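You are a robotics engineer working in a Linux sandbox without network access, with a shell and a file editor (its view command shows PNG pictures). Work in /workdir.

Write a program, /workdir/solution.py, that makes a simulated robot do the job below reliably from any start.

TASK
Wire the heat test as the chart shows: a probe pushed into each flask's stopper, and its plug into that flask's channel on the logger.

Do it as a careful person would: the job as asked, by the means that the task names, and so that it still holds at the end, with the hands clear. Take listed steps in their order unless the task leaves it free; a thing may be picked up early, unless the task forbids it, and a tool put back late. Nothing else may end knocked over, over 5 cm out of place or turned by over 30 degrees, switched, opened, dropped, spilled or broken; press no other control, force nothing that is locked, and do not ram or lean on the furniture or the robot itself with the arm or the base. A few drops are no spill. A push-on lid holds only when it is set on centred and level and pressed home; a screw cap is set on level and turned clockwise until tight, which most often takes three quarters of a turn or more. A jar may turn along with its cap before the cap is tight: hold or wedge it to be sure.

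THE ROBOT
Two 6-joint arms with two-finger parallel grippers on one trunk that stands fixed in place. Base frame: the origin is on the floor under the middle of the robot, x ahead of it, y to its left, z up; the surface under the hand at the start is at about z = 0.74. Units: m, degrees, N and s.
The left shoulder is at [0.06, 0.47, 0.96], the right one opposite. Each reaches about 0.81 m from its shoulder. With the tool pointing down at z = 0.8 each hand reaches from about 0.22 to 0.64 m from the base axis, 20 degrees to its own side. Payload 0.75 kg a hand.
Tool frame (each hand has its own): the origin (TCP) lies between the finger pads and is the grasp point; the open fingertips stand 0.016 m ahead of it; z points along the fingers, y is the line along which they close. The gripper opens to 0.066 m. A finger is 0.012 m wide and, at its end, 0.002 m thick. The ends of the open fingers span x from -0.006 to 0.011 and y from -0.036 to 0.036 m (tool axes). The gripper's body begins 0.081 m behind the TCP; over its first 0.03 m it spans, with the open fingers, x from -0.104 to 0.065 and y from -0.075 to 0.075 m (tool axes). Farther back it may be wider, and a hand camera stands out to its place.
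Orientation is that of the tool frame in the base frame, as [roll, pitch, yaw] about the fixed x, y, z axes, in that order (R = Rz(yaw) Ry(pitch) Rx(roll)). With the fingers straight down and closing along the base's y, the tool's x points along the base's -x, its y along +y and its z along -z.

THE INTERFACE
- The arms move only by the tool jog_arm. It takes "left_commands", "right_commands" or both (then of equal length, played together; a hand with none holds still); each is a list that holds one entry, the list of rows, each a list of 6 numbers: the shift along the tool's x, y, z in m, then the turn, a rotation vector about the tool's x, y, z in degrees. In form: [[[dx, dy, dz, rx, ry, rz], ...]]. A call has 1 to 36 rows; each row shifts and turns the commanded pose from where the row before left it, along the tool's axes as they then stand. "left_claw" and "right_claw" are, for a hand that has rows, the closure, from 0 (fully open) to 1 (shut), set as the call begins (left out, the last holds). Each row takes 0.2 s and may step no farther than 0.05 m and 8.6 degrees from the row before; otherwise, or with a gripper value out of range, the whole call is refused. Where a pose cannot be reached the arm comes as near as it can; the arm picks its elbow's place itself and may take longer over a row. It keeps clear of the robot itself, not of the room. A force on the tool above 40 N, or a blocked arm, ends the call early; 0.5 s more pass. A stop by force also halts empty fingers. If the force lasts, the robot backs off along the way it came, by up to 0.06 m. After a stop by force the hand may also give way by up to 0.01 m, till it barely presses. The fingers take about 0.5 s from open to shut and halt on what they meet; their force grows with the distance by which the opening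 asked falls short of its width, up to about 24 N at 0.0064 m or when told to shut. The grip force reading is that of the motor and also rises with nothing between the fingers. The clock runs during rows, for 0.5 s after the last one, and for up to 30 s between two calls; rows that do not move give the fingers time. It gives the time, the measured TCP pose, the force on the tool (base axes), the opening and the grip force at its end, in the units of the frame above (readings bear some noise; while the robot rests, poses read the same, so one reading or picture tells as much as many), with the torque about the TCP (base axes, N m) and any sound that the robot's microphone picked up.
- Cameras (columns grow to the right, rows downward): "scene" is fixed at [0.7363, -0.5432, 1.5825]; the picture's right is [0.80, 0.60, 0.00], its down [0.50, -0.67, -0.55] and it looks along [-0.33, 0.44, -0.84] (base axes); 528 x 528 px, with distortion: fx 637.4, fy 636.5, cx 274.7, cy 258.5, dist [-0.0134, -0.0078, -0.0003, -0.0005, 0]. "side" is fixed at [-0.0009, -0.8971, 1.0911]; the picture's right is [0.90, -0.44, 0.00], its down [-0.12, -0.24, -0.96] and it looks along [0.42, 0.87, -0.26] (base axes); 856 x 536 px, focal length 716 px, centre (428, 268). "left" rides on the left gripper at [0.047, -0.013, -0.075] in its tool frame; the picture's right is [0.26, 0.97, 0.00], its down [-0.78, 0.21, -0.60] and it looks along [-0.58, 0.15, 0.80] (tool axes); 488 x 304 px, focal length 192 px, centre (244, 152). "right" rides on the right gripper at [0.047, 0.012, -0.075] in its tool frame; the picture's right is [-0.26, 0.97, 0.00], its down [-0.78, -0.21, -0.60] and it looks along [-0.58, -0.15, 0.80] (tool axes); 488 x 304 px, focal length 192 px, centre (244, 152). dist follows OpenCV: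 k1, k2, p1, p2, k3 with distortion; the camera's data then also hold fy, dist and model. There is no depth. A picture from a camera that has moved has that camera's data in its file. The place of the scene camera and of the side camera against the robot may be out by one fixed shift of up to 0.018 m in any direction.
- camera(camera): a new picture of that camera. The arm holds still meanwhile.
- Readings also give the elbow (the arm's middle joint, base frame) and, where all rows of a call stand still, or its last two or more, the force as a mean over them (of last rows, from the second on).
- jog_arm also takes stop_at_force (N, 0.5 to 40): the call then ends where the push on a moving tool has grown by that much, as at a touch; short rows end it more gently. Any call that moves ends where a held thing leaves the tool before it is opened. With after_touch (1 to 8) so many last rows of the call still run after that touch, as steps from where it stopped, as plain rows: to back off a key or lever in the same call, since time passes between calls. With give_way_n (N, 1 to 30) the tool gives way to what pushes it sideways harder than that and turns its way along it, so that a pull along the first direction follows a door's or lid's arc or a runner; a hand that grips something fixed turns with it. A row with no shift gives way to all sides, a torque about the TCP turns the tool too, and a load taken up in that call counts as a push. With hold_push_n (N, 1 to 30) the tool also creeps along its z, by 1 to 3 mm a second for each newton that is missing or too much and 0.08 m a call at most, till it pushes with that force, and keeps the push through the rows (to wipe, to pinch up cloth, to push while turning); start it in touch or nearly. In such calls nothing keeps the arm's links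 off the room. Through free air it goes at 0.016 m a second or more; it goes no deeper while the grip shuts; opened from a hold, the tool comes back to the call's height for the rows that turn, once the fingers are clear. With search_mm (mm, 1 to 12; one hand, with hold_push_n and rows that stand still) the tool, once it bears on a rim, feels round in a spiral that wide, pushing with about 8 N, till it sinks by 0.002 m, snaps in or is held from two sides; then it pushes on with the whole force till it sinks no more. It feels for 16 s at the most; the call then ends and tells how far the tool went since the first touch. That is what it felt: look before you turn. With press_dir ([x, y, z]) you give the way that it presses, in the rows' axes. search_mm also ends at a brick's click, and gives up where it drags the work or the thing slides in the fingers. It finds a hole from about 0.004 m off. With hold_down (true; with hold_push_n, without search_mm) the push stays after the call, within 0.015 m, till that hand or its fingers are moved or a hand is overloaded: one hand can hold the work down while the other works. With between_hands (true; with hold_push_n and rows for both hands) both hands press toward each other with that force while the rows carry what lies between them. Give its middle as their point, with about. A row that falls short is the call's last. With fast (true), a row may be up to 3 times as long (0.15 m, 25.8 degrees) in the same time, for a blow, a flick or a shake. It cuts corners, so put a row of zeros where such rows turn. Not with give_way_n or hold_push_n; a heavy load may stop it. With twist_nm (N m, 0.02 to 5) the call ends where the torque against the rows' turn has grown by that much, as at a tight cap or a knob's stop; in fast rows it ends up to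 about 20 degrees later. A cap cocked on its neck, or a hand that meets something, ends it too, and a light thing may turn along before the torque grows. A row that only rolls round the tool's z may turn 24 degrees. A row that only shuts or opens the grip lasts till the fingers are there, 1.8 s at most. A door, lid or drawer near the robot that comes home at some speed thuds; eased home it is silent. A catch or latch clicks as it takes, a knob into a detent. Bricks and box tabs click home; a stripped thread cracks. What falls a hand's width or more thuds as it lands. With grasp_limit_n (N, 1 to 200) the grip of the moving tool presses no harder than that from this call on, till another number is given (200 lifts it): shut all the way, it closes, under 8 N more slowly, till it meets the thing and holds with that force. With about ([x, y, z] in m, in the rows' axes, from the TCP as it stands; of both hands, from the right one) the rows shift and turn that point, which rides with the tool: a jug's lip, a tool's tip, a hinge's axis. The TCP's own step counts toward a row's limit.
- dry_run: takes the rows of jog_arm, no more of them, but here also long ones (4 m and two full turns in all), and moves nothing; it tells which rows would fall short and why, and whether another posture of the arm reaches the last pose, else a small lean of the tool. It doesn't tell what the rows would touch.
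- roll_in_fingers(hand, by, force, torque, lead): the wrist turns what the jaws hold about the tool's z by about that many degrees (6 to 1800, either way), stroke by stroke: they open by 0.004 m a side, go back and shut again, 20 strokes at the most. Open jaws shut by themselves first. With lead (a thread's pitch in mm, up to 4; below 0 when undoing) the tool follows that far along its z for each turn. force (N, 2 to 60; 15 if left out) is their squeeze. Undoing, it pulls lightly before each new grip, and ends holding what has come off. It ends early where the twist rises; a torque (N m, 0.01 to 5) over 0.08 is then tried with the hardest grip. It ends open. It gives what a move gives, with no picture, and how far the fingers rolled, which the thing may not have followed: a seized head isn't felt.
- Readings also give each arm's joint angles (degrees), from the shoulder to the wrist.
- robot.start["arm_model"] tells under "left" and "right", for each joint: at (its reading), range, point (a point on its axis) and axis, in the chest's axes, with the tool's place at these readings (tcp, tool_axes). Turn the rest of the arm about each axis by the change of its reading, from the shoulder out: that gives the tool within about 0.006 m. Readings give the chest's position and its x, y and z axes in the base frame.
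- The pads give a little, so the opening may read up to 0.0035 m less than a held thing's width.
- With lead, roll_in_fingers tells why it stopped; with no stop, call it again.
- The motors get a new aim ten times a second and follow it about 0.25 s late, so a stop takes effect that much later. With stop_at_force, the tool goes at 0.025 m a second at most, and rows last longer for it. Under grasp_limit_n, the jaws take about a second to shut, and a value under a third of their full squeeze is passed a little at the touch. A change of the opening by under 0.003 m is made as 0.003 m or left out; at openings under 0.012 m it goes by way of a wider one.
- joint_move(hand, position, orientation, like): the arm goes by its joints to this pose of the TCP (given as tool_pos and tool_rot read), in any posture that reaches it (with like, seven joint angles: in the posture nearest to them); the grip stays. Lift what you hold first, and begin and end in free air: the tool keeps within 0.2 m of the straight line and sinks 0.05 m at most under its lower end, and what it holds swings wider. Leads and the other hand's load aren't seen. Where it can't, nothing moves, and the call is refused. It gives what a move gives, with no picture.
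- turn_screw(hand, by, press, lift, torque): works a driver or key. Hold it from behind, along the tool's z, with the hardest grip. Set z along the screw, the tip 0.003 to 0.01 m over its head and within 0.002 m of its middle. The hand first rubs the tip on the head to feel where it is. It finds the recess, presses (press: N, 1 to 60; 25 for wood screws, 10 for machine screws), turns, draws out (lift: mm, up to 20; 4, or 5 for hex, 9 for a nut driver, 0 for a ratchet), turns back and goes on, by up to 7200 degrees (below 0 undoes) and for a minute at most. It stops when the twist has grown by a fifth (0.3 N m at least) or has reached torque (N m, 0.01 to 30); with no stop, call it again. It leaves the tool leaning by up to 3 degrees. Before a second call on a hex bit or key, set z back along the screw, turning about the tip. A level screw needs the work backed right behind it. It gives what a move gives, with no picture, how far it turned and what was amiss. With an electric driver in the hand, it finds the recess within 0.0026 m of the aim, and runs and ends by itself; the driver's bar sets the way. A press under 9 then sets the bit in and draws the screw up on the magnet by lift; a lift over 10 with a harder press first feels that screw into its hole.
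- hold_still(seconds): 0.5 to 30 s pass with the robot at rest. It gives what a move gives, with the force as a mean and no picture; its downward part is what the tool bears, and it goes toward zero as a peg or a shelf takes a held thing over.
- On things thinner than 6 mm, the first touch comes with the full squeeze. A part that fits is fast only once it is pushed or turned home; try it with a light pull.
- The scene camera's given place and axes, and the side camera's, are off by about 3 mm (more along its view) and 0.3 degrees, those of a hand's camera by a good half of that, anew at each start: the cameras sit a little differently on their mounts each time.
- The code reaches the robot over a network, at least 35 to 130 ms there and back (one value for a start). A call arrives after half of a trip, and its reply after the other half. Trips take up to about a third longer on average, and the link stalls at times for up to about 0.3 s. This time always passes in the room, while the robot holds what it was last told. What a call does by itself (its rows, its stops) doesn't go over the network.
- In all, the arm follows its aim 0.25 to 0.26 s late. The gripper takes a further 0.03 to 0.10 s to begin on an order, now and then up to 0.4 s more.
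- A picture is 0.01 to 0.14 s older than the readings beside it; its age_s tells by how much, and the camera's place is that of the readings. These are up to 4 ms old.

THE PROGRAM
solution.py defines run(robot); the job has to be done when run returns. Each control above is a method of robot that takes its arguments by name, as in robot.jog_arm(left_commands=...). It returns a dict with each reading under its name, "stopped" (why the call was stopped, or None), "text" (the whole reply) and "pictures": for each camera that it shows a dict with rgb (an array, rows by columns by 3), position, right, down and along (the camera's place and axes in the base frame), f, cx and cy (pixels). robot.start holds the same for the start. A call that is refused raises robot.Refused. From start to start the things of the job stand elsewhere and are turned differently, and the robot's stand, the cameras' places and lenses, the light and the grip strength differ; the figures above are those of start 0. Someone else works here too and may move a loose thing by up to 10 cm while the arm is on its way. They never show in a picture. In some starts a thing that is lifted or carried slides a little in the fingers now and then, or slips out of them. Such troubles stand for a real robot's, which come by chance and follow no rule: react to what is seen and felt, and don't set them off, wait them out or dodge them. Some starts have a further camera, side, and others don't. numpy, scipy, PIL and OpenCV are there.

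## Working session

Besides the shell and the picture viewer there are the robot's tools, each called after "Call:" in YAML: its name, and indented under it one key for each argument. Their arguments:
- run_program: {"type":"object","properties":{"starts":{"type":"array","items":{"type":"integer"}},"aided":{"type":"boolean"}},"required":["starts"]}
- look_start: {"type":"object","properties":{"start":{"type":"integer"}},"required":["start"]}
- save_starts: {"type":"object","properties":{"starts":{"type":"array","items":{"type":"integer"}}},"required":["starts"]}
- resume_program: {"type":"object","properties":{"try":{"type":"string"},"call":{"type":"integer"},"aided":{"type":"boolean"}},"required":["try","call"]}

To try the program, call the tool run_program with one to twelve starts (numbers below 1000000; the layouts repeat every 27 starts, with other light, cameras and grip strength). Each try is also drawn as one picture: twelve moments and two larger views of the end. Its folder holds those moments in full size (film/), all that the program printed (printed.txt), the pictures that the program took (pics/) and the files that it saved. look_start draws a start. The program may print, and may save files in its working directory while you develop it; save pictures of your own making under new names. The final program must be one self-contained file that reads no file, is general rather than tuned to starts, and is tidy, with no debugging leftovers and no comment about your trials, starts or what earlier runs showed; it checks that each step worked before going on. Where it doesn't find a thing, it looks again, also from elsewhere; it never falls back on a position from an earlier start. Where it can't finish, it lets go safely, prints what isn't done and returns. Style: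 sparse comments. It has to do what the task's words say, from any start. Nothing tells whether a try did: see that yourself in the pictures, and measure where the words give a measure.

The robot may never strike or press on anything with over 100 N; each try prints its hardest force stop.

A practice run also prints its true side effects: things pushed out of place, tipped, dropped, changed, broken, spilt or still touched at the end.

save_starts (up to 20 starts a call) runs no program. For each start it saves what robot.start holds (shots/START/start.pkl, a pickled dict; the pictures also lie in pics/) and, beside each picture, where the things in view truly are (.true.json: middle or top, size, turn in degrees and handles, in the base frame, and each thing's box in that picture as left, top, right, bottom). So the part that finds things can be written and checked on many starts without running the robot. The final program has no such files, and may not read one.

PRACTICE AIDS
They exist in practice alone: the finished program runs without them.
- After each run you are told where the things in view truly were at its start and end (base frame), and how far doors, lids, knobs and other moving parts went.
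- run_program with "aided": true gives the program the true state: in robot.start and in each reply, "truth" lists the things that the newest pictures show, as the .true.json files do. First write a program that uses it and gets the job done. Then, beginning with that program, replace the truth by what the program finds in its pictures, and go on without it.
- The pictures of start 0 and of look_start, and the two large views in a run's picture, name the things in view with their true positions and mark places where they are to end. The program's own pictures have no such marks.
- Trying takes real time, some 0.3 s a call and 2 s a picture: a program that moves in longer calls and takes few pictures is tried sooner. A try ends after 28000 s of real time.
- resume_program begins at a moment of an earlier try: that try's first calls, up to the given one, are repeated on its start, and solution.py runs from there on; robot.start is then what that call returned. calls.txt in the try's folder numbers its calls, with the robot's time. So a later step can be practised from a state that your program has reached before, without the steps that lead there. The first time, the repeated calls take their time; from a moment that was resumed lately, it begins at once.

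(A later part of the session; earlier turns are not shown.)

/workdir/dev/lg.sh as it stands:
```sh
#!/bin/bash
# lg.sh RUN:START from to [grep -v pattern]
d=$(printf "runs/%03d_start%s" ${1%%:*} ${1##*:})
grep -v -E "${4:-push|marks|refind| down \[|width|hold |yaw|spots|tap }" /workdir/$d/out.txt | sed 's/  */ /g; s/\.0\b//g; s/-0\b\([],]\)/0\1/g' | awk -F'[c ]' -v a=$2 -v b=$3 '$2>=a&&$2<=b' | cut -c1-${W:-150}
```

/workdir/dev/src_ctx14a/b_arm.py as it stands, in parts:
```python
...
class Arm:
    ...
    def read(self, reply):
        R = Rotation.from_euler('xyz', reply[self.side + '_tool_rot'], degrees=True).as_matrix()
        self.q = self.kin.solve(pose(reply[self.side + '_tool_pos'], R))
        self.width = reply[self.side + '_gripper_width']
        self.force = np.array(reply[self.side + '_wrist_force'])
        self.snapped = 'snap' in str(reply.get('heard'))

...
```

```bash
cd /workdir; ls runs | tail -14; grep -n "Trying\|Going on\|== grasp\|partner\|Not done\|All leads\|lay " runs/056_start273/out.txt | cut -c1-170 | head -80
```

```text
055_start260
055_start261
056_start246
056_start252
056_start259
056_start261
056_start262
056_start263
056_start265
056_start268
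056_start273
056_start277
056_start286
056_start288
14:[c62 p29] == grasp plug 1 [ 0.4462 -0.2043] [ 0.01 -1.  ] [0. 0. 0.]
19:[c71 p31] lay plug 1 [ 0.32 -0.2 ] [ 0. -1.] True
21:[c83 p32] == grasp plug 1 [ 0.3193 -0.1993] [-0.04 -1.  ] [43.  0.  0.]
27:[c96 p35] partner {1: 3}
34:[c100 p37] == grasp probe 3 [0.4407 0.4007] [0.01 1.  ] [43.  0. -6.]
124:[c252 p56] == grasp plug 2 [ 0.403 -0.187] [ 0.03 -1.  ] [43.  0.  0.]
130:[c266 p59] partner {1: 3, 2: 1}
137:[c270 p61] == grasp probe 1 [0.3876 0.4146] [-0.02  1.  ] [43.  0.  0.]
290:[c733 p89] Trying again with the probe for socket 2: a probe did not find its opening.
291:[c733 p89] lay probe 1 [0.38 0.5 ] [0. 1.] 0.5
295:[c746 p91] == grasp probe 1 [0.3788 0.502 ] [0.12 0.99] [43.  0.  0.]
340:[c823 p102] == grasp plug 0 [ 0.3635 -0.2384] [-0.13 -0.99] [43.  0.  0.]
346:[c838 p106] partner {1: 3, 2: 1, 0: 4}
353:[c842 p108] == grasp probe 4 [0.4988 0.3423] [0.06 1.  ] [20. 35.  0.]
390:[c911 p115] lay probe 4 [0.38 0.46] [0. 1.] 0.5
392:[c923 p116] == grasp probe 4 [0.3689 0.4682] [-0.49  0.87] [43.  0.  0.]
462:[c1112 p128] Trying again with the probe for socket 3: the probe is not seen between the fingers.
463:[c1112 p128] Going on although a probe has slipped out.
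465:[c1161 p150] Trying again with the probe for socket 3: a probe was not found.
467:[c1211 p172] Trying again with the probe for socket 3: a probe was not found.
470:[c1253 p190] Trying again with the probe for socket 3: a probe lies where it cannot be gripped.
473:[c1272 p198] == grasp probe 4 [0.4022 0.0871] [-0.65 -0.76] [0. 0. 0.]
475:[c1277 p199] Trying again with the probe for socket 3: a probe is not where it was.
478:[c1296 p207] == grasp probe 4 [0.4022 0.0892] [-0.66 -0.75] [ 43. -15.   6.]
483:[c1308 p209] Trying again with the probe for socket 3: the fingers did not close on a probe alone.
486:[c1328 p217] == grasp probe 4 [0.4123 0.4707] [-0.77  0.64] [-20.   0.   0.]
488:[c1333 p218] Trying again with the probe for socket 3: a probe is not where it was.
491:[c1362 p229] == grasp probe 4 [0.3999 0.084 ] [-0.65 -0.76] [20.  0. 12.]
493:[c1367 p230] Trying again with the probe for socket 3: a probe is not where it was.
496:[c1392 p241] Trying again with the probe for socket 3: a probe lies where it cannot be gripped.
499:[c1411 p249] == grasp probe 4 [0.4081 0.4719] [-0.75  0.66] [ 20.   0. -12.]
501:[c1415 p250] Trying again with the probe for socket 3: a probe is not where it was.
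503:[c1473 p273] Trying again with the probe for socket 3: a probe was not found.
505:[c1527 p296] Trying again with the probe for socket 3: a probe was not found.
513:[c1589 p322] == grasp plug 3 [ 0.3587 -0.1594] [ 0.02 -1.  ] [43.  0.  0.]
519:[c1607 p328] partner {1: 3, 2: 1, 0: 4, 3: 2}
526:[c1617 p333] == grasp probe 2 [0.3379 0.4634] [-0.03  1.  ] [43.  0.  0.]
```

```bash
cd /workdir; grep -n "Trying\|Going on\|== grasp\|partner\|Not done\|All leads\|lay " runs/056_start261/out.txt | cut -c1-170 | head -120
```

```text
14:[c62 p29] == grasp plug 3 [ 0.4344 -0.3611] [-0. -1.] [20.  0.  0.]
19:[c75 p31] lay plug 3 [ 0.44 -0.38] [ 0.71 -0.71] True
21:[c89 p32] == grasp plug 3 [ 0.4411 -0.3837] [ 0.58 -0.82] [43.  0.  0.]
27:[c102 p35] partner {3: 4}
36:[c112 p39] == grasp probe 4 [0.4341 0.1813] [0.26 0.97] [43. 21. -6.]
65:[c149 p44] Trying again with the plug for socket 1: the logger has moved.
66:[c149 p44] lay probe 4 [0.4  0.48] [0.71 0.71] 0.52
67:[c159 p44] lay plug 3 [ 0.38 -0.38] [ 0.5  -0.87] True
72:[c183 p49] == grasp plug 3 [ 0.3757 -0.3841] [ 0.52 -0.85] [43.  0.  0.]
78:[c199 p54] Trying again with the plug for socket 1: another lead lies on the one that was lifted.
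79:[c199 p54] lay plug 3 [ 0.28 -0.38] [ 0. -1.] True
84:[c214 p57] == grasp plug 2 [ 0.3882 -0.2839] [ 0.04 -1.  ] [43. -8.  6.]
90:[c230 p60] partner {3: 4, 2: 3}
97:[c234 p62] == grasp probe 3 [0.3959 0.3295] [0.16 0.99] [43.  8.  0.]
174:[c357 p81] == grasp plug 0 [ 0.4018 -0.1894] [ 0.01 -1.  ] [  0. -20.   0.]
179:[c372 p83] lay plug 0 [ 0.34 -0.18] [ 0.26 -0.97] True
181:[c382 p84] == grasp plug 0 [ 0.3349 -0.1949] [-0.33 -0.94] [40.  0.  6.]
188:[c397 p88] Trying again with the plug for socket 2: another lead lies on the one that was lifted.
189:[c397 p88] lay plug 0 [ 0.36 -0.34] [ 0.26 -0.97] True
194:[c414 p92] == grasp plug 1 [ 0.3201 -0.3523] [ 0.07 -1.  ] [43.  0.  0.]
200:[c428 p96] partner {3: 4, 2: 3, 1: 0}
207:[c432 p98] == grasp probe 0 [0.2707 0.2358] [-0.06  1.  ] [43.  0.  0.]
291:[c584 p117] == grasp plug 0 [ 0.3605 -0.3406] [-0.36 -0.93] [40.  0.  6.]
297:[c599 p121] Trying again with the plug for socket 3: another lead lies on the one that was lifted.
298:[c599 p121] lay plug 0 [ 0.32 -0.38] [ 0. -1.] True
303:[c616 p125] == grasp plug 4 [ 0.2034 -0.2288] [ 0. -1.] [20. 28.  0.]
308:[c629 p127] lay plug 4 [ 0.28 -0.26] [ 0. -1.] True
310:[c639 p128] == grasp plug 4 [ 0.2783 -0.259 ] [-0.04 -1.  ] [43.  0.  0.]
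317:[c658 p134] partner {3: 4, 2: 3, 1: 0, 4: 1}
324:[c662 p136] == grasp probe 1 [0.2159 0.3198] [-0.09  1.  ] [ 20. -20.   0.]
360:[c726 p143] lay probe 1 [0.32 0.38] [0. 1.] 0.5
362:[c737 p144] == grasp probe 1 [0.3175 0.3808] [0.25 0.97] [43.  0.  0.]
406:[c806 p156] == grasp plug 0 [ 0.3156 -0.3819] [-0.12 -0.99] [43.  0.  0.]
412:[c820 p159] Trying again with the plug for socket 4: another lead lies on the one that was lifted.
413:[c820 p159] lay plug 0 [ 0.28 -0.36] [-0.5  -0.87] True
418:[c838 p163] == grasp plug 3 [ 0.3896 -0.0516] [0.43 0.9 ] [43. 21.  0.]
424:[c858 p166] Trying again with the plug for socket 4: another lead lies on the one that was lifted.
425:[c858 p166] lay plug 3 [ 0.32 -0.16] [ 0.5  -0.87] True
430:[c875 p169] == grasp plug 3 [ 0.3195 -0.1633] [ 0.6 -0.8] [43.  0.  0.]
443:[c908 p179] Trying again with the plug for socket 4: no single probe followed a plug.
444:[c908 p179] lay plug 3 [ 0.32 -0.24] [ 0. -1.] True
449:[c922 p182] == grasp plug 3 [ 0.3197 -0.2412] [ 0.3  -0.96] [43.  0.  0.]
462:[c957 p192] Trying again with the plug for socket 4: no single probe followed a plug.
463:[c957 p192] lay plug 3 [ 0.28 -0.28] [ 0. -1.] True
468:[c971 p195] == grasp plug 3 [ 0.2674 -0.2868] [-0.87 -0.49] [20.  0.  0.]
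473:[c981 p197] lay plug 3 [ 0.34 -0.34] [ 0.26 -0.97] True
475:[c993 p198] == grasp plug 3 [ 0.3215 -0.3494] [-0.59 -0.81] [40.  0.  6.]
487:[c1024 p207] Trying again with the plug for socket 4: another lead lies on the one that was lifted.
488:[c1024 p207] lay plug 3 [ 0.4 -0.3] [ 0.87 -0.5 ] True
493:[c1043 p211] == grasp plug 3 [ 0.3897 -0.3002] [-0.13 -0.99] [20.  0.  0.]
498:[c1053 p213] lay plug 3 [ 0.38 -0.2 ] [ 0.87 -0.5 ] True
500:[c1067 p214] Trying again with the plug for socket 4: a plug lies awkwardly.
505:[c1073 p217] == grasp plug 0 [ 0.2664 -0.3759] [-0.7  -0.72] [43.  0.  0.]
512:[c1089 p221] Trying again with the plug for socket 4: another lead lies on the one that was lifted.
513:[c1089 p221] lay plug 0 [ 0.28 -0.28] [ 0. -1.] True
518:[c1109 p226] == grasp plug 0 [ 0.2475 -0.3202] [-0.37 -0.93] [40.  0.  0.]
526:[c1128 p231] Trying again with the plug for socket 4: another lead lies on the one that was lifted.
527:[c1128 p231] lay plug 0 [ 0.26 -0.32] [-0.26 -0.97] True
532:[c1141 p234] == grasp plug 3 [ 0.2952 -0.1942] [-0.93  0.38] [20.  0.  0.]
537:[c1151 p236] lay plug 3 [ 0.26 -0.18] [-0.26 -0.97] True
539:[c1162 p237] Trying again with the plug for socket 4: a plug lies awkwardly.
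544:[c1168 p240] == grasp plug 0 [ 0.2479 -0.3333] [-0.45 -0.89] [43.  0.  0.]
552:[c1188 p245] Trying again with the plug for socket 4: another lead lies on the one that was lifted.
553:[c1188 p245] lay plug 0 [ 0.4  -0.38] [ 0.5  -0.87] True
558:[c1202 p248] == grasp plug 0 [ 0.3983 -0.3851] [ 0.66 -0.75] [43.  0.  0.]
565:[c1219 p252] Trying again with the plug for socket 4: another lead lies on the one that was lifted.
566:[c1219 p252] lay plug 0 [ 0.48 -0.38] [ 0.87 -0.5 ] True
571:[c1235 p255] == grasp plug 3 [ 0.3043 -0.1982] [-1.   -0.02] [20.  0.  0.]
576:[c1245 p257] lay plug 3 [ 0.36 -0.12] [ 0.5  -0.87] True
578:[c1256 p258] Trying again with the plug for socket 4: a plug lies awkwardly.
587:[c1267 p263] == grasp plug 3 [ 0.3517 -0.1225] [-0.92  0.39] [0. 0. 0.]
592:[c1277 p265] lay plug 3 [ 0.26 -0.14] [-0.26 -0.97] True
594:[c1288 p266] == grasp plug 3 [ 0.2597 -0.1413] [-0.85 -0.52] [40.  0.  0.]
607:[c1325 p276] Trying again with the plug for socket 6: no single probe followed a plug.
608:[c1325 p276] lay plug 3 [ 0.26 -0.22] [-0.26 -0.97] True
613:[c1344 p280] == grasp plug 3 [ 0.2517 -0.2193] [-0.66 -0.75] [43.  0.  0.]
626:[c1377 p290] Trying again with the plug for socket 6: no single probe followed a plug.
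627:[c1377 p290] lay plug 3 [ 0.26 -0.32] [-0.26 -0.97] True
632:[c1392 p293] == grasp plug 3 [ 0.2532 -0.3189] [-0.33 -0.94] [43.  0.  0.]
645:[c1426 p303] partner {3: 4, 2: 3, 1: 0, 4: 1}
652:[c1430 p305] == grasp probe 4 [0.3583 0.0626] [-0.41  0.91] [0. 0. 0.]
693:[c1492 p312] lay probe 4 [0.3  0.18] [-0.26  0.97] 0.43
695:[c1504 p313] == grasp probe 4 [0.3057 0.1834] [-0.63  0.77] [43.  0.  0.]
732:[c1568 p321] Not done: the plug for socket 4.
```

```bash
cd /workdir; W=170 dev/lg.sh 056:261 14 96 | head -90
```

```text
grep: /workdir/runs/046_start261/out.txt: No such file or directory
```

```bash
cd /workdir; W=170 dev/lg.sh 056:273 137 465 "carry\|  push" | head -260
```

```text
grep: /workdir/runs/046_start273/out.txt: No such file or directory
```

```bash
cd /workdir; cat dev/lg.sh; sed -n 14,96p runs/056_start261/out.txt | cut -c1-170
```

```text
#!/bin/bash
# lg.sh RUN:START from to [grep -v pattern]
d=$(printf "runs/%03d_start%s" ${1%%:*} ${1##*:})
grep -v -E "${4:-push|marks|refind| down \[|width|hold |yaw|spots|tap }" /workdir/$d/out.txt | sed 's/  */ /g; s/\.0\b//g; s/-0\b\([],]\)/0\1/g' | awk -F'[c ]' -v a=$2 -v b=$3 '$2>=a&&$2<=b' | cut -c1-${W:-150}
[c62 p29] == grasp plug 3 [ 0.4344 -0.3611] [-0. -1.] [20.  0.  0.]
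[c65 p30] refind (array([-0.1,  3.7,  0. ]), np.float64(0.7), np.float64(2.4))
[c67 p31] refind (array([-0.1, -0. ,  0. ]), np.float64(-0.0), np.float64(2.9))
[c73 p31] down [-0.4  1.2 -0. ] [ 3.6  1.8 -3.5]
[c74 p31] width 0.0125
[c75 p31] lay plug 3 [ 0.44 -0.38] [ 0.71 -0.71] True
[c89 p32] scan plug 1 looks; {0: [0.0, 2.0], 1: [1.0, 3.0], 2: [1.0, 3.0], 3: [1.0, -4.0], 4: [0.0, 1.0]} 5
[c89 p32] == grasp plug 3 [ 0.4411 -0.3837] [ 0.58 -0.82] [43.  0.  0.]
[c92 p33] refind (array([-1.6,  1.1,  0. ]), np.float64(-0.1), np.float64(2.4))
[c94 p34] refind (array([0.2, 0.1, 0. ]), np.float64(-0.2), np.float64(3.0))
[c97 p34] down [ 0.6 -0.2  0.1] [-3.  -1.3  3.2]
[c98 p34] width 0.0125
[c102 p35] scan probe 1 looks; {0: [-0.0, 0.0], 1: [0.0, 0.0], 2: [0.0, 0.0], 3: [0.0, 0.0], 4: [17.0, -41.0]} 5
[c102 p35] partner {3: 4}
[c104 p36] pin 0.5 1.7 2.95
[c104 p36] marks [[-29.25, 0.25], [3.25, 0.25], [17.25, -0.75]] 4.2
[c104 p36] hold [1.4 0.2 0.1] [ 7.9 -0.6] 3.4 0.3 False
[c104 p36] yaw 10 slack [26.] gap [0.0136]
[c106 p37] scan probe 1 looks; {0: [0.0, -1.0], 1: [-0.0, -1.0], 2: [-0.0, -0.0], 3: [-0.0, -1.0], 4: [-1.0, -9.0]} 5
[c109 p38] scan probe 1 looks; {0: [0.0, -0.0], 1: [0.0, -0.0], 2: [0.0, 0.0], 3: [0.0, 0.0], 4: [0.0, -30.0]} 5
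[c112 p39] scan probe 1 looks; {0: [-0.0, -0.0], 1: [0.0, 0.0], 2: [-0.0, 0.0], 3: [2.0, -9.0], 4: [-7.0, -27.0]} 5
[c112 p39] plans 43 48
[c112 p39] == grasp probe 4 [0.4341 0.1813] [0.26 0.97] [43. 21. -6.]
[c115 p40] refind (array([-0.6, -1. ,  0. ]), np.float64(1.7), np.float64(2.2))
[c117 p41] refind (array([0.1, 0.2, 0. ]), np.float64(0.1), np.float64(2.7))
[c124 p41] down [ 0.7 -0.5 -0.4] [ 3.4 -5.7 -4.3]
[c125 p41] width 0.0137
[c126 p41] hold out [0.32 0.48 1.  ] 0.03
[c127 p41]   carry plug [ 0.32 -0.4   0.82] 0.59 [-2.9 -1.7  1.9]
[c128 p41]   carry plug [ 0.35 -0.34  0.83] 0.54 [-2.9 -2.4  2.6]
[c129 p41]   carry plug [ 0.38 -0.29  0.84] 0.48 [-2.7 -3.8  2.2]
[c130 p41]   carry probe [0.4  0.2  0.78] 0.49 [ 3.3 -9.7 -5.3]
[c131 p41]   carry probe [0.39 0.22 0.81] 0.52 [  2.8 -10.4  -5.2]
[c132 p41]   carry plug [ 0.4  -0.24  0.85] 0.47 [-2.  -3.9  0.5]
[c133 p41]   carry probe [0.4  0.27 0.85] 0.51 [ 3.1 -4.9 -3. ]
[c134 p41]   carry plug [ 0.41 -0.18  0.87] 0.46 [-2.8 -4.4  1.8]
[c135 p41]   carry probe [0.39 0.31 0.89] 0.5 [ 4.2 -4.4 -2.9]
[c136 p41]   carry probe [0.39 0.35 0.93] 0.54 [ 4.8 -4.2 -2.2]
[c137 p41]   carry plug [ 0.42 -0.13  0.89] 0.48 [-2.1 -5.2  0.3]
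[c138 p41]   carry probe [0.37 0.4  0.95] 0.53 [ 3.2 -3.5 -1.6]
[c139 p41]   carry plug [ 0.42 -0.07  0.92] 0.47 [-2.7 -5.3  0.5]
[c140 p41]   carry probe [0.35 0.44 0.98] 0.52 [ 4.4 -2.8 -1. ]
[c141 p41]   carry plug [ 0.41 -0.02  0.95] 0.46 [-3.  -5.8 -0.5]
[c142 p41]   carry probe [0.32 0.47 1.  ] 0.5 [ 4.4 -2.6 -1. ]
[c149 p44] pin 0.0 -0.6 3.0
[c149 p44] marks [[-30.0, 0.75], [2.75, 0.75], [14.0, -0.25]] 16.0
[c149 p44] hold [-0.1  0.3  0.2] [ 1.1 -0.9] 0.8 0.6 True
[c149 p44] tip moved 0.8 True False
[c149 p44] logger 0.68 [-14.  -4.] 6
[c149 p44] logger 0.58 [-6. -6.] 6
[c149 p44] logger 0.4 [-20.   2.] 6
[c149 p44] Trying again with the plug for socket 1: the logger has moved.
[c149 p44] lay probe 4 [0.4  0.48] [0.71 0.71] 0.52
[c159 p44] lay plug 3 [ 0.38 -0.38] [ 0.5  -0.87] True
[c176 p46] scan probe 2 looks; {0: [0.0, -0.0], 1: [0.0, -0.0], 2: [-23.0, 1.0], 3: [20.0, 8.0], 4: [-22.0, -229.0]} 5
[c179 p47] logger 0.83 [-10.  -4.] 6
[c183 p49] scan plug 2 looks; {0: [53.0, 29.0], 1: [-1.0, -1.0], 2: [-0.0, 3.0], 3: [-4.0, -4.0], 4: [-0.0, -1.0]} 5
[c183 p49] plans 4 6
[c183 p49] == grasp plug 3 [ 0.3757 -0.3841] [ 0.52 -0.85] [43.  0.  0.]
[c186 p50] refind (array([-0.3,  2. ,  0. ]), np.float64(3.9), np.float64(2.4))
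[c188 p51] refind (array([-0.,  0.,  0.]), np.float64(-0.1), np.float64(3.0))
[c190 p51] down [ 0.1 -0.4  0.4] [-3.1 -1.8  3.5]
[c191 p51] width 0.0137
[c199 p54] scan probe 3 looks; {0: [0.0, 0.0], 1: [-0.0, -0.0], 2: [0.0, -9.0], 3: [-0.0, 0.0], 4: [-6.0, -19.0]} 5
[c199 p54] Trying again with the plug for socket 1: another lead lies on the one that was lifted.
[c199 p54] lay plug 3 [ 0.28 -0.38] [ 0. -1.] True
[c209 p55] scan probe 1 looks; {0: [-0.0, 0.0], 1: [0.0, 0.0], 2: [-1.0, -0.0], 3: [-0.0, -0.0], 4: [-0.0, -1.0]} 5
[c212 p56] logger 0.8 [ 0. -2.] 0
[c214 p57] scan plug 1 looks; {0: [1.0, -5.0], 1: [-0.0, 2.0], 2: [-0.0, 1.0], 3: [-2.0, -0.0], 4: [-0.0, 1.0]} 5
[c214 p57] plans 24 8
[c214 p57] == grasp plug 2 [ 0.3882 -0.2839] [ 0.04 -1.  ] [43. -8.  6.]
[c217 p58] refind (array([ 0.7, -0.8,  0. ]), np.float64(-0.1), np.float64(2.5))
[c219 p59] refind (array([-0.3,  0.1,  0. ]), np.float64(-0.2), np.float64(3.0))
[c225 p59] down [0.  1.  0.8] [ 0.7  2.2 -4.9]
[c226 p59] width 0.0125
[c230 p60] scan probe 1 looks; {0: [0.0, -0.0], 1: [-0.0, -0.0], 2: [-4.0, -1.0], 3: [-4.0, -26.0], 4: [0.0, -1.0]} 5
[c230 p60] partner {3: 4, 2: 3}
[c232 p61] pin 0.5 2.3 2.99
[c232 p61] marks [[-29.75, 2.0], [1.5, 2.0], [12.75, 0.0]] 11.9
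[c232 p61] hold [-0.3  0.5 -0.7] [-1.2 -1.4] 2.5 2.0 True
[c232 p61] yaw 0 slack [25.] gap [0.0131]
[c234 p62] scan probe 1 looks; {0: [-0.0, -0.0], 1: [-0.0, -0.0], 2: [-0.0, -0.0], 3: [-0.0, -0.0], 4: [-0.0, -0.0]} 5
[c234 p62] plans 18 24
```

```bash
cd /workdir; sed -n 170,465p runs/056_start273/out.txt | grep -v "carry\|  push" | cut -c1-150
```

```text
[c337 p68] seat True 0.5
[c340 p69] pin 0.2 0.0 2.57
[c340 p69] marks [[-36.25, -0.25], [2.0, -0.25], [49.0, 1.75]] 4.6
[c340 p69] hold [-0.3 -0.1 -0.3] [-0.1  1.7] 0.7 0.3 True
[c340 p69] yaw 0 slack [24.] gap [0.0125]
[c348 p72] pin -0.2 -1.7 2.24
[c348 p72] marks [[-36.25, -0.5], [2.25, -0.5], [51.5, 0.5]] 2.8
[c348 p72] hold [ 0.  -0.4 -0.3] [2.  0.5] 0.6 0.4 False
[c348 p72] tip moved 2.4 False True
[c348 p72] spots [[0.4, 0.6], [0.4, 0.7], [0.9, 0.9]]
[c356 p72] tap [0.8 0.2 0.1] [1.4 1.2 7.5]
[c359 p73] mouth [-0.5 -0.4  0.1] shift 0.3
[c359 p73] pin -0.2 -1.7 2.03
[c359 p73] marks [[-36.5, -0.5], [2.0, -0.5], [54.0, 0.0]] 2.6
[c359 p73] touch [-4.2 -2.8] 2.6 0.0
[c366 p73] tap [ 1.2  0.7 -0.1] [2.5 0.2 7.9]
[c366 p73]   aim [-2.2  0.8  0. ] at [-1.   1.5 -0.1]
[c377 p73] tap [0.6 0.6 0.6] [-0.5  1.5  7.4]
[c377 p73]   aim [-2.8  0.3  0. ] at [-2.2  0.8  0.6]
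[c387 p73] tap [ 0.5 -0.1  0.5] [-1.5  0.   7.6]
[c387 p73]   aim [-1.8 -0.5  0. ] at [-1.3 -0.6  0.5]
[c397 p73] tap [0.7 0.5 0.4] [-3.3  1.5  9.3]
[c397 p73]   aim [-3.2  1.8  0. ] at [-2.6  2.2  0.4]
[c406 p73] tap [ 1.6 -0.7  1.1] [ 0.4 -0.9  6.9]
[c406 p73]   aim [-3.5 -0.   0. ] at [-1.9 -0.7  1.1]
[c415 p73] tap [ 1.9 -0.5  0.8] [-2.1  1.2  6.6]
[c415 p73]   aim [-0.5  1.   0. ] at [1.4 0.5 0.8]
[c424 p76] pin 0.0 -1.7 2.36
[c424 p76] marks [[-36.0, -0.75], [2.75, -0.75], [61.75, 1.0]] 0.4
[c424 p76] hold [ 1.1 -0.6 -0.1] [10.7 -0.3] 4.7 0.5 False
[c424 p76] tip moved 2.3 False True
[c424 p76] spots [[0.7, 0.3], [0.4, -0.6], [1.3, 0.3]]
[c431 p76] tap [1.2 0.8 0.4] [-0.8  2.3  7.3]
[c434 p77] mouth [-2.2  0.   0.4] shift 0.0
[c434 p77] pin 0.0 2.9 2.64
[c434 p77] marks [[-36.0, 2.0], [2.5, 2.0], [65.0, -1.25]] 1.1
[c434 p77] touch [-14.1   0.4] 1.1 0.0
[c443 p77] tap [ 0.7 -0.9  0.1] [-0.8 -0.9 10.6]
[c443 p77]   aim [-2.2  0.8  0. ] at [-1.5 -0.2  0.1]
[c454 p77] tap [1.1 0.1 0.1] [ 1.3 -1.5  8. ]
[c454 p77]   aim [-2.8  1.8  0. ] at [-1.6  1.9  0.1]
[c464 p77] tap [ 0.3 -0.7  0.3] [ 0.2 -0.3  7.9]
[c464 p77]   aim [-3.8  0.2  0. ] at [-3.5 -0.5  0.3]
[c474 p77] tap [0.9 0.  0. ] [ 1.  -1.   7.6]
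[c474 p77]   aim [-0.5  1.   0. ] at [0.4 1.  0. ]
[c484 p77] tap [ 0.6 -0.4  0.1] [ 0.7 -0.7  7.7]
[c484 p77]   aim [-1.8 -1.3  0. ] at [-1.2 -1.7  0.1]
[c494 p77] tap [ 1.1 -0.8  0.3] [-0.4 -0.5  8.3]
[c494 p77]   aim [-3.8  1.8  0. ] at [-2.7  1.   0.3]
[c503 p80] pin 0.0 -1.7 2.46
[c503 p80] marks [[-36.0, -0.75], [2.75, -0.75], [56.0, 1.0]] 1.7
[c503 p80] hold [ 0.7 -0.5 -0.2] [5.7 0.4] 1.7 0.5 False
[c503 p80] tip moved 2.3 False True
[c503 p80] spots [[0.9, 0.3], [1.0, 2.0], [1.0, -0.9]]
[c510 p80] tap [ 1.7 -0.3  0.8] [-0.3 -0.4  8. ]
[c513 p81] mouth [ 0.8 -0.9  0.8] shift 0.0
[c513 p81] pin 0.2 2.9 2.56
[c513 p81] marks [[-36.25, 1.75], [2.25, 1.75], [61.25, -0.5]] 0.6
[c513 p81] touch [-11.    1.6] 0.6 0.0
[c521 p81] tap [ 0.1  0.8 -0.1] [ 3.  -0.5  8.5]
[c521 p81]   aim [-2.2  0.8  0. ] at [-2.2  1.6 -0.1]
[c531 p81] tap [ 1.  -0.8 -0.3] [ 0.7 -1.2  8.3]
[c531 p81]   aim [-2.  -0.3  0. ] at [-1.  -1.  -0.3]
[c541 p81] tap [ 0.7 -0.2 -0.5] [ 1.1 -0.2  7.2]
[c541 p81]   aim [-3.2  0.2  0. ] at [-2.6  0.  -0.5]
[c552 p81] tap [ 1.7 -0.9 -0.1] [-1.4 -1.1  8.8]
[c552 p81]   aim [-0.8  1.3  0. ] at [ 1.   0.3 -0.1]
[c563 p81] tap [ 0.5 -0.8 -0.5] [ 0.6 -0.8  6.9]
[c563 p81]   aim [-1.8  2.3  0. ] at [-1.2  1.4 -0.5]
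[c574 p81] tap [ 0.7  1.2 -0.3] [-3.4  3.1  5.1]
[c574 p81]   aim [-3.8  1.8  0. ] at [-3.   3.  -0.3]
[c583 p84] pin 0.0 -1.1 2.41
[c583 p84] marks [[-36.0, -0.5], [2.75, -0.5], [57.5, -0.25]] 1.0
[c583 p84] hold [ 0.8 -0.6 -0.2] [ 7.  -0.7] 2.3 0.4 False
[c583 p84] tip moved 1.6 False True
[c583 p84] spots [[-4.0, -8.5], [0.8, 0.0], [0.8, 1.3]]
[c592 p84] tap [ 0.5 -0.6  0.7] [0.5 0.2 6.7]
[c595 p85] mouth [-0.9 -2.1  0.7] shift 0.0
[c595 p85] pin 0.5 2.9 2.34
[c595 p85] marks [[-36.0, 1.5], [2.5, 1.5], [49.5, 2.25]] 3.5
[c595 p85] touch [0.5 6. ] 3.5 0.03
[c602 p85] tap [1.1 0.1 0.1] [-4.7  3.6  6.2]
[c602 p85]   aim [-2.2  0.8  0. ] at [-1.2  0.9  0.1]
[c614 p85] tap [ 1.3 -0.4  0. ] [-1.   0.3  9.1]
[c614 p85]   aim [-3.5  0.2  0. ] at [-2.2 -0.1  0. ]
[c624 p85] tap [ 0.9 -0.9 -0.2] [ 0.3 -1.7  8.8]
[c624 p85]   aim [-3.   2.3  0. ] at [-2.1  1.3 -0.2]
[c634 p85] tap [ 0.7 -0.1 -0.2] [-0.4 -0.9  7.2]
[c634 p85]   aim [-0.8 -0.8  0. ] at [-0.  -0.8 -0.2]
[c644 p85] tap [ 0.4 -1.2 -0.2] [0.9 0.3 5.4]
[c644 p85]   aim [-0.2  1.8  0. ] at [ 0.2  0.6 -0.2]
[c653 p85] tap [ 0.9 -0.1  0.1] [-3.7  2.6  6.9]
[c653 p85]   aim [-4.5  1.   0. ] at [-3.6  0.9  0.1]
[c662 p88] pin -0.2 -1.1 2.41
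[c662 p88] marks [[-36.0, -0.25], [2.75, -0.25], [36.25, 0.25]] 0.4
[c662 p88] hold [-2.  -0.2  1.2] [-12.5   2. ] 13.4 0.2 False
[c662 p88] tip moved 1.8 False True
[c662 p88] spots [[-2.1, -8.8], [0.5, 0.0], [0.8, 0.3]]
[c671 p88] tap [ 0.7 -0.6  0.4] [-2.   0.9  8.9]
[c674 p89] mouth [-0.2  0.3  0.4] shift 0.0
[c674 p89] pin -0.2 -1.1 2.05
[c674 p89] marks [[-36.0, 0.0], [3.0, 0.0], [55.5, -0.25]] 4.4
[c674 p89] touch [-5.6 -2.6] 4.4 0.0
[c681 p89] tap [ 0.7 -1.5  0.5] [-0.5 -1.5  6.8]
[c681 p89]   aim [-2.2  0.8  0. ] at [-1.5 -0.7  0.5]
[c691 p89] tap [1.4 0.1 0.2] [ 1.9 -1.   8.4]
[c691 p89]   aim [-2.8  1.5  0. ] at [-1.3  1.6  0.2]
[c701 p89] tap [ 0.4 -0.4  0. ] [-0.6 -0.5  6.3]
[c701 p89]   aim [-3.8  0.5  0. ] at [-3.3  0.1  0. ]
[c712 p89] tap [ 1.1 -0.7  0.4] [ 1.  -1.3  8.9]
[c712 p89]   aim [-0.2  0.8  0. ] at [0.9 0.  0.4]
[c720 p89] tap [ 0.4 -0.7  0.1] [-3.2  0.6  8.8]
[c720 p89]   aim [-3.5  2.3  0. ] at [-3.1  1.5  0.1]
[c731 p89] tap [ 0.1 -0.6  0.1] [-1.6  0.8  6.1]
[c731 p89]   aim [-2.2 -1.5  0. ] at [-2.2 -2.1  0.1]
[c733 p89] Trying again with the probe for socket 2: a probe did not find its opening.
[c733 p89] lay probe 1 [0.38 0.5 ] [0. 1.] 0.5
[c744 p90] over 0 1.0
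[c746 p91] scan probe 1 looks; {0: [-0.0, 0.0], 1: [-1.0, 2.0], 2: [0.0, 0.0], 4: [-3.0, 1.0]} 4
[c746 p91] plans 4 6
[c746 p91] == grasp probe 1 [0.3788 0.502 ] [0.12 0.99] [43.  0.  0.]
[c749 p92] refind (array([-1. , -0.7,  0. ]), np.float64(0.1), np.float64(2.5))
[c751 p93] refind (array([ 0.3, -0.5,  0. ]), np.float64(-0.4), np.float64(2.9))
[c754 p93] down [0.7 0.5 0.2] [-1.8  0.6  2.8]
[c755 p93] width 0.0127
[c758 p94] pin 0.0 0.0 2.99
[c758 p94] marks [[-36.0, 0.25], [2.25, 0.25], [49.25, 0.0]] 6.4
[c758 p94] hold [-0.  -0.2 -0.3] [-0.2  0.2] 0.2 0.2 True
[c758 p94] yaw 0 slack [25.] gap [0.0131]
[c766 p97] pin 0.5 0.0 2.41
[c766 p97] marks [[-36.0, -0.75], [2.0, -0.75], [49.5, -0.25]] 8.0
[c766 p97] hold [ 0.  -0.5 -0.6] [0.3 0.3] 0.8 0.7 True
[c766 p97] tip moved 0.4 True True
[c766 p97] spots [[-1.9, -7.1], [0.4, -0.0], [0.7, -0.3]]
[c774 p97] tap [ 0.7 -0.   0.4] [-0.6  0.8  5.5]
[c777 p98] mouth [-0.4  0.5  0.4] shift 0.0
[c777 p98] pin 0.0 -0.6 2.02
[c777 p98] marks [[-36.0, -0.25], [2.25, -0.25], [50.0, 0.25]] 4.8
[c777 p98] touch [ 0.  -0.4] 4.8 0.0
[c785 p98] tap [ 1.6  0.2 -0.1] [0.9 0.  9.3]
[c785 p98]   aim [-2.2  0.8  0. ] at [-0.6  0.9 -0.1]
[c796 p98] tap [-1.1  0.8 -8.6] [ 0.5 -0.1  3. ]
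[c796 p98]   aim [-3.   0.5  0. ] at [-4.1  1.3 -8.6]
[c817 p99] seat True 0.3
[c817 p99] tilts plug [43, 46, 40]
[c817 p99] tilts probe [43, 46, 40]
[c819 p100] scan probe 1 looks; {0: [1.0, 0.0], 2: [-0.0, -0.0], 4: [5.0, 1.0]} 3
[c821 p101] logger 0.77 [2. 0.] 0
[c823 p102] scan plug 1 looks; {0: [0.0, 4.0], 3: [-1.0, 3.0], 4: [-0.0, -0.0]} 3
[c823 p102] plans 4 6
[c823 p102] == grasp plug 0 [ 0.3635 -0.2384] [-0.13 -0.99] [43.  0.  0.]
[c826 p103] refind (array([-1.1,  0.9,  0. ]), np.float64(-0.2), np.float64(2.2))
[c828 p104] refind (array([-0. , -0.2,  0. ]), np.float64(-0.1), np.float64(2.7))
[c831 p104] down [1.  0.3 0.5] [-3.6 -4.5  2.6]
[c832 p104] width 0.0132
[c838 p106] scan probe 2 looks; {0: [-0.0, 0.0], 2: [0.0, 1.0], 4: [2.0, -19.0]} 3
[c838 p106] partner {1: 3, 2: 1, 0: 4}
[c840 p107] pin 0.0 0.0 3.0
[c840 p107] marks [[-30.75, 0.0], [1.0, 0.0], [12.25, 0.25]] 10.3
[c840 p107] hold [-1.1  0.2 -0.3] [-0.7 -0.1] 0.3 0.3 True
[c840 p107] yaw 15 slack [23.] gap [0.0099]
[c842 p108] scan probe 1 looks; {0: [-0.0, -0.0], 2: [0.0, -1.0], 4: [0.0, -2.0]} 3
[c842 p108] plans None 57
[c842 p108] == grasp probe 4 [0.4988 0.3423] [0.06 1.  ] [20. 35.  0.]
[c846 p109] refind (array([-0.7,  0.7,  0. ]), np.float64(-1.3), np.float64(2.0))
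[c848 p110] refind (array([-0.1,  0.3,  0. ]), np.float64(0.7), np.float64(2.6))
[c855 p110] down [0.8 0.1 2.5] [-8.3  1.  11.2]
[c856 p110] width 0.013
[c857 p110] hold out [0.38 0.47 1.  ] 0.03
[c874 p113] pin 0.0 0.0 3.0
[c874 p113] marks [[-30.0, 0.0], [2.0, 0.0], [13.75, -0.25]] 15.1
[c874 p113] hold [-0.2  0.1 -0.1] [ 1.1 -0.5] 0.3 0.1 True
[c874 p113] tip moved 0.5 True True
[c874 p113] logger 0.63 [0. 0.] 0
[c874 p113] logger 0.49 [ 6. -2.] 0
[c874 p113] logger 0.44 [-8.  0.] 0
[c874 p113] spots [[-1.0, -0.2], [-0.4, -0.3], [-0.7, 0.3]]
[c884 p113] tap [ 1.1 -1.   0.3] [0.8 1.4 6.9]
[c887 p114] mouth [-0.8  0.3  0.3] shift 0.3
[c896 p114] tap [ 0.2 -0.7 -3.4] [-4.7 -6.3  4.8]
[c896 p114]   aim [-0.6  0.4  0. ] at [-0.4 -0.4 -3.4]
[c910 p115] seat True 0.5
[c911 p115] lay probe 4 [0.38 0.46] [0. 1.] 0.5
[c923 p116] scan probe 1 looks; {0: [-0.0, -1.0], 2: [-0.0, -1.0], 4: [-11.0, 8.0]} 3
[c923 p116] == grasp probe 4 [0.3689 0.4682] [-0.49  0.87] [43.  0.  0.]
[c926 p117] refind (array([ 0.1, -0.2,  0. ]), np.float64(-0.9), np.float64(2.3))
[c928 p118] refind (array([-0.1,  0.1,  0. ]), np.float64(0.0), np.float64(3.0))
[c930 p118] down [-0.3 -0.2  0.8] [-0.8  0.8  2.2]
[c931 p118] width 0.0132
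[c934 p119] pin -0.2 0.0 2.75
[c934 p119] marks [[-36.0, 0.75], [1.75, 0.75], [48.75, -0.25]] 7.1
[c934 p119] hold [-0.1 -0.1 -0.6] [-0.3 -0. ] 0.6 0.4 True
[c934 p119] yaw 25 slack [28.] gap [0.0131]
[c943 p122] pin 0.0 0.0 2.0
[c943 p122] marks [[-36.25, 0.0], [1.75, 0.0], [49.75, 0.5]] 7.2
[c943 p122] hold [-0.2 -0.2 -0.5] [0.7 0.6] 0.6 0.3 True
[c943 p122] tip moved 0.6 True True
[c943 p122] spots [[0.7, 0.5], [0.7, 0.4], [0.4, 0.3]]
[c951 p122] tap [ 1.4  0.2 -0.7] [0.1 1.  7.4]
[c954 p123] mouth [ 1.1 -0.7 -0.7] shift 0.0
[c954 p123] pin 0.5 -0.6 2.22
[c954 p123] marks [[-36.0, -0.25], [2.25, -0.25], [49.75, 0.0]] 4.0
[c954 p123] touch [0.3 0. ] 4.0 0.0
[c960 p123] tap [ 1.4 -0.7 -0.1] [-0.6 -0.1  8.5]
[c960 p123]   aim [-2.3  1.6  0. ] at [-0.9  0.9 -0.1]
[c971 p123] tap [ 2.2 -0.2 -0.2] [ 2.4 -2.5  8.9]
[c971 p123]   aim [-3.   1.9  0. ] at [-0.8  1.7 -0.2]
[c980 p123] tap [ 0.4 -0.4  0. ] [ 1.8 -1.7  8.1]
[c980 p123]   aim [-3.4  1.6  0. ] at [-3.   1.1  0. ]
[c991 p123] tap [ 1.  -0.4 -0.3] [-1.2  0.2  7.3]
[c991 p123]   aim [-2.4  3.1  0. ] at [-1.5  2.7 -0.3]
[c1002 p123] tap [ 1.2 -0.1 -0.3] [ 1.2  0.1 10.1]
[c1002 p123]   aim [-2.2 -0.1  0. ] at [-1.  -0.1 -0.3]
[c1011 p123] tap [ 1.2 -0.3 -0.4] [-1.   0.5  6.8]
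[c1011 p123]   aim [-3.4  2.7  0. ] at [-2.2  2.4 -0.4]
[c1020 p126] pin 0.0 1.1 1.92
[c1020 p126] marks [[-36.5, 0.5], [2.0, 0.5], [52.5, -2.5]] 1.7
[c1020 p126] hold [-0.  -0.5 -0.3] [ 3.1 -2. ] 1.3 0.0 False
[c1020 p126] tip moved 1.4 False True
[c1020 p126] spots [[2.6, -4.7], [0.5, 0.1], [2.2, -1.2]]
[c1029 p126] tap [ 1.4 -0.4 -1.2] [ 0.2  0.4 10.2]
[c1032 p127] mouth [ 1.6  1.8 -1.2] shift 0.3
[c1032 p127] pin 0.2 1.1 2.09
[c1032 p127] marks [[-36.75, 0.25], [2.0, 0.25], [57.5, 0.0]] 1.5
[c1032 p127] touch [-7.3 -2.8] 1.5 0.0
[c1039 p127] tap [ 1.1 -0.3 -0.1] [ 2.8 -0.4  7.1]
[c1039 p127]   aim [-2.3  1.6  0. ] at [-1.2  1.3 -0.1]
[c1049 p127] tap [ 2.1  0.4 -0.4] [0.2 1.1 7.7]
[c1049 p127]   aim [-3.3  1.8  0. ] at [-1.2  2.2 -0.4]
[c1059 p127] tap [ 1.   0.7 -0.5] [ 1.8 -0.1 10.5]
[c1059 p127]   aim [-3.5  0.8  0. ] at [-2.5  1.5 -0.5]
[c1069 p127] tap [ 0.8  0.9 -0.9] [-1.5  0.1  9.6]
[c1069 p127]   aim [-2.2  3.5  0. ] at [-1.4  4.4 -0.9]
[c1080 p127] tap [ 1.4  0.2 -1. ] [-1.5  0.8  5.2]
[c1080 p127]   aim [-1.4 -0.2  0. ] at [-0.  0. -1.]
[c1089 p127] tap [-2.3  1.  -7.5] [-2.   0.6 -0.2]
[c1089 p127]   aim [-4.   2.7  0. ] at [-6.3  3.7 -7.5]
[c1112 p128] Trying again with the probe for socket 3: the probe is not seen between the fingers.
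[c1112 p128] Going on although a probe has slipped out.
[c1161 p150] scan probe 22 looks; {0: [0.0, 0.0], 2: [-0.0, 1.0], 4: None} 2
[c1161 p150] Trying again with the probe for socket 3: a probe was not found.
```

```bash
cd /workdir; cat dev/pv.py | head -30; python3 dev/pv.py 1 3 56:273/69 70 71 72 73 77 122 123 127; sed -n '/c1089/,/c1112/p' runs/056_start273/out.txt | cut -c1-150 | head -30
```

```text
# pv.py [scale cols] RUN:START/pic ...   (pic numbers as in out.txt)
exec(open('/workdir/dev/off.py').read())
a=sys.argv[1:]; scale,cols=float(a[0]),int(a[1]); ims=[]; R={}; lab=[]
for t in a[2:]:
    if '/' in t: d,t=t.split('/')
    if d not in R: r=Replay(d); R[d]=r,[i for i,l in enumerate(r.log) if l[0]=='camera']
    r,idx=R[d]; ims.append(list(r.reply(idx[int(t)-1])['pictures'].values())[0]['rgb']); lab.append(d+'/'+t)
show(ims,cols,scale,labels=lab)
[c1089 p127] tap [-2.3  1.  -7.5] [-2.   0.6 -0.2]
[c1089 p127]   aim [-4.   2.7  0. ] at [-6.3  3.7 -7.5]
[c1090 p127]   push [ -4.2   1.4 -15. ] [ 3.3 -1.5  0.8] 0 [-0.4  0.8  0.2] False
[c1091 p127]   push [ -2.6   1.2 -20.7] [-0.7 -0.1  2.2] 0 [ 0.1 -0.1  0. ] False
[c1092 p127]   push [ -2.1   0.6 -24.8] [ 0.1 -0.7  4.6] 0 [ 0.2 -0.2 -0.3] False
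[c1093 p127]   push [ -2.   -0.3 -29.1] [-5.   0.4  3. ] 0 [ 0.3  0.1 -0.5] False
[c1094 p127]   push [ -0.9  -0.9 -34.9] [-1.7 -0.9  3. ] 0 [ 0.1 -0.  -0.5] False
[c1095 p127]   push [ -2.   -0.7 -40.7] [-2.5 -1.2  3.1] 0 [ 0.1  0.2 -0.1] False
[c1096 p127]   push [ -1.9  -1.2 -45.4] [-2.9 -1.4  5.2] 0 [ 0.1  0.1 -0.2] False
[c1097 p127]   push [ -0.5  -1.6 -45.6] [-5.1 -1.6  9.4] 3 [ 0.3 -0.4 -0.5] False
[c1098 p127]   push [ -0.2  -2.  -45.8] [-5.6  1.   5.2] 6 [-0.1 -0.1 -0.1] False
[c1099 p127]   push [  0.   -1.9 -45.8] [-4.3  0.2  9.8] 9 [ 0.  -0.2 -0.1] False
[c1100 p127]   push [ -0.   -1.9 -46. ] [-2.7 -1.2 15.5] 11 [ 0.1 -0.2 -0.1] False
[c1101 p127]   push [ -0.1  -2.1 -46.1] [-2.8 -0.7 17.9] 14 [ 0.1 -0.2 -0.2] False
[c1102 p127]   push [  0.1  -1.8 -46.2] [-5.9 -0.9 20.5] 17 [ 0.2 -0.1 -0.4] False
[c1103 p127]   push [ -1.    0.  -46.9] [-4.5 -0.2 25.2] 19 [ 0.3  0.3 -0. ] False
[c1104 p127]   push [ -0.5  -3.  -46.7] [-3.2  0.1 25. ] 22 [-0.4 -0.3 -0.1] False
[c1105 p127]   push [ -0.2   1.9 -47.1] [-6.9 -0.3 23.7] 25 [0.7 0.2 0.1] False
[c1106 p127]   push [ -3.5  -4.2 -47.6] [ 0.8 -0.9 26.6] 27 [-1.4 -0.4  0. ] False
[c1112 p128] Trying again with the probe for socket 3: the probe is not seen between the fingers.
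```

View /workdir/v/a.png

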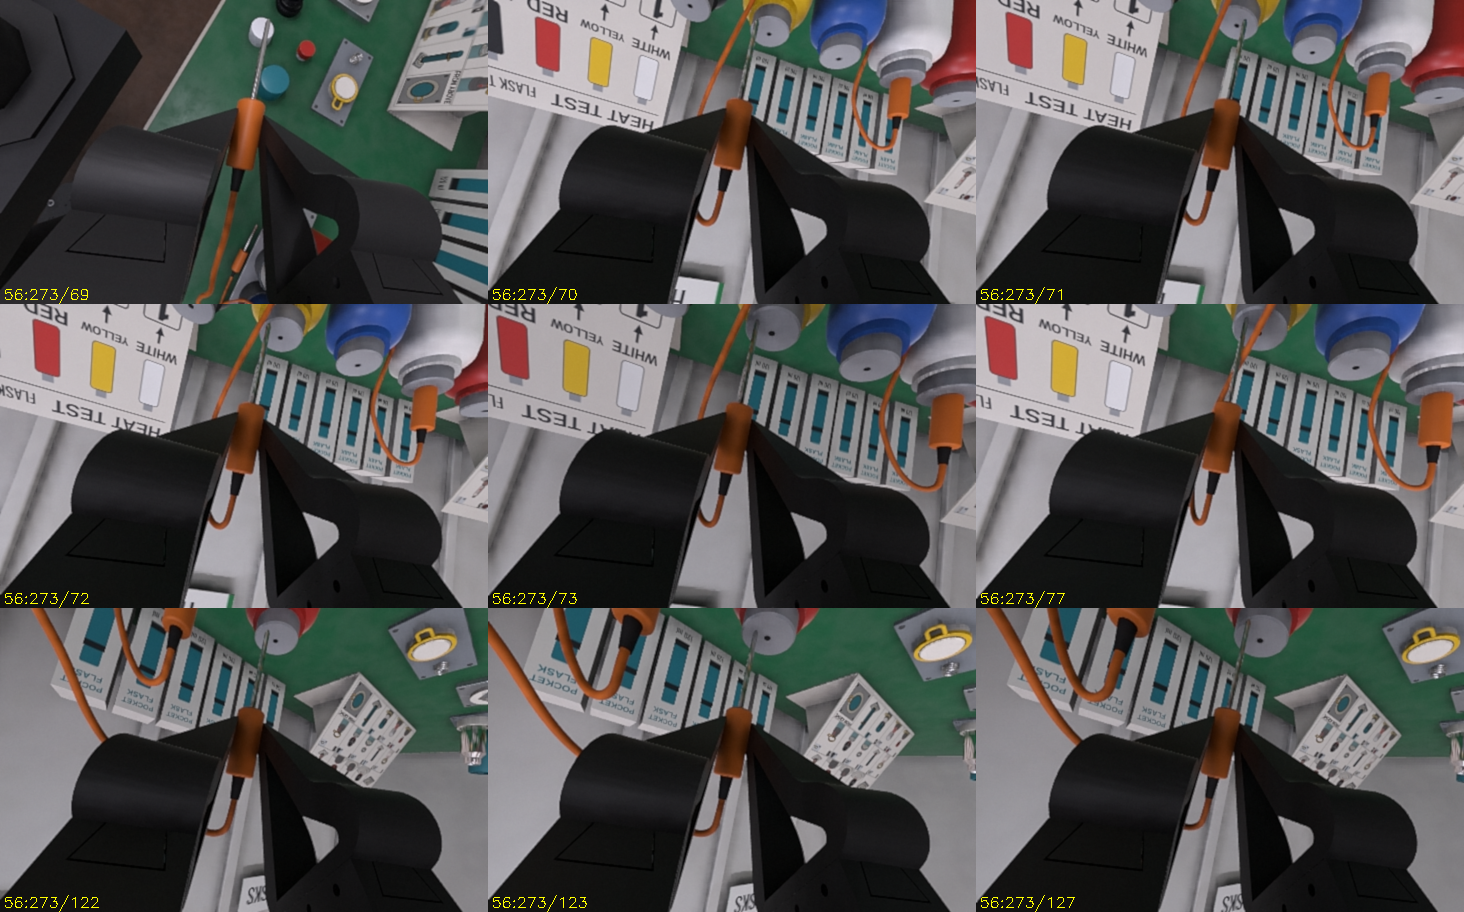

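```bash
cd /workdir; cat > dev/t70.py <<'E'
import re,glob,sys,collections
rows=[]
for f in sorted(glob.glob('runs/05[3-6]_start*/out.txt')):
    L=open(f).read().split('\n'); cur=None; rnd=0; kind=None; lastmarks=None
    for l in L:
        if ' marks ' in l:
            m=re.search(r'marks \[\[(-?[\d.]+)',l); lastmarks='probe' if float(m.group(1))<-33.2 else 'plug'
        if ' yaw ' in l: rnd=0
        if 'tip moved' in l:
            p=l.split(); rnd+=1
            cur=dict(f=f[5:-8],c=p[0],kind=lastmarks,rnd=rnd,fresh=p[-2],moved=p[-3],touch=None,taps=0,ok=False); rows.append(cur)
        elif ' touch ' in l and cur: cur['touch']=l.split('touch')[1].strip()
        elif '  aim' in l and cur: cur['taps']+=1
        elif '  push' in l and cur: cur['ok']=True
P=[r for r in rows if r['kind']=='probe' and r['taps']]
c=collections.Counter((min(r['rnd'],2),r['fresh'],r['ok']) for r in P)
for k in sorted(c): print(k,c[k])
print(collections.Counter(r['taps'] for r in P if r['ok']))
for r in P:
    if (r['f'].startswith('056') and (r['fresh']=='False' or r['taps']>2)) or r['rnd']>1: print(*r.values())
E
python3 dev/t70.py
```

```text
(1, 'False', False) 2
(1, 'False', True) 12
(1, 'True', False) 5
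(1, 'True', True) 159
(2, 'False', False) 4
(2, 'False', True) 4
(2, 'True', True) 4
Counter({1: 151, 2: 15, 3: 6, 5: 3, 6: 3, 4: 1})
054_start246 [c355 probe 5 True 3.1 None 1 True
055_start252 [c692 probe 2 False 0.7 None 6 True
055_start259 [c815 probe 2 False 0.6 None 6 True
055_start261 [c520 probe 2 True 2.6 None 1 True
055_start261 [c1151 probe 2 False 1.7 None 5 True
056_start246 [c341 probe 2 True 3.2 [-0.5 -0.3] 2.1 0.0 1 True
056_start252 [c607 probe 1 True 0.7 [ 0.6 -0.1] 4.0 0.0 6 False
056_start252 [c689 probe 2 True 3.1 [-4.3 -0.2] 3.6 0.0 3 True
056_start261 [c512 probe 1 True 0.7 [ 0.6 -0.2] 4.1 0.0 3 True
056_start262 [c445 probe 1 True 0.8 [ 0.3 -0.2] 7.0 0.0 3 True
056_start265 [c303 probe 1 False 2.2 [-0.9  0.6] 3.3 0.0 1 True
056_start273 [c348 probe 1 False 2.4 [-4.2 -2.8] 2.6 0.0 6 False
056_start273 [c424 probe 2 False 2.3 [-14.1   0.4] 1.1 0.0 6 False
056_start273 [c503 probe 3 False 2.3 [-11.    1.6] 0.6 0.0 6 False
056_start273 [c583 probe 4 False 1.6 [0.5 6. ] 3.5 0.03 6 False
056_start273 [c662 probe 5 False 1.8 [-5.6 -2.6] 4.4 0.0 6 False
056_start273 [c943 probe 1 True 0.6 [0.3 0. ] 4.0 0.0 6 False
056_start273 [c1020 probe 2 False 1.4 [-7.3 -2.8] 1.5 0.0 6 True
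056_start277 [c632 probe 1 True 0.6 [1.  0.1] 3.6 0.0 3 True
056_start277 [c786 probe 1 False 0.9 [-0.3 -0.5] 3.1 0.0 1 True
```

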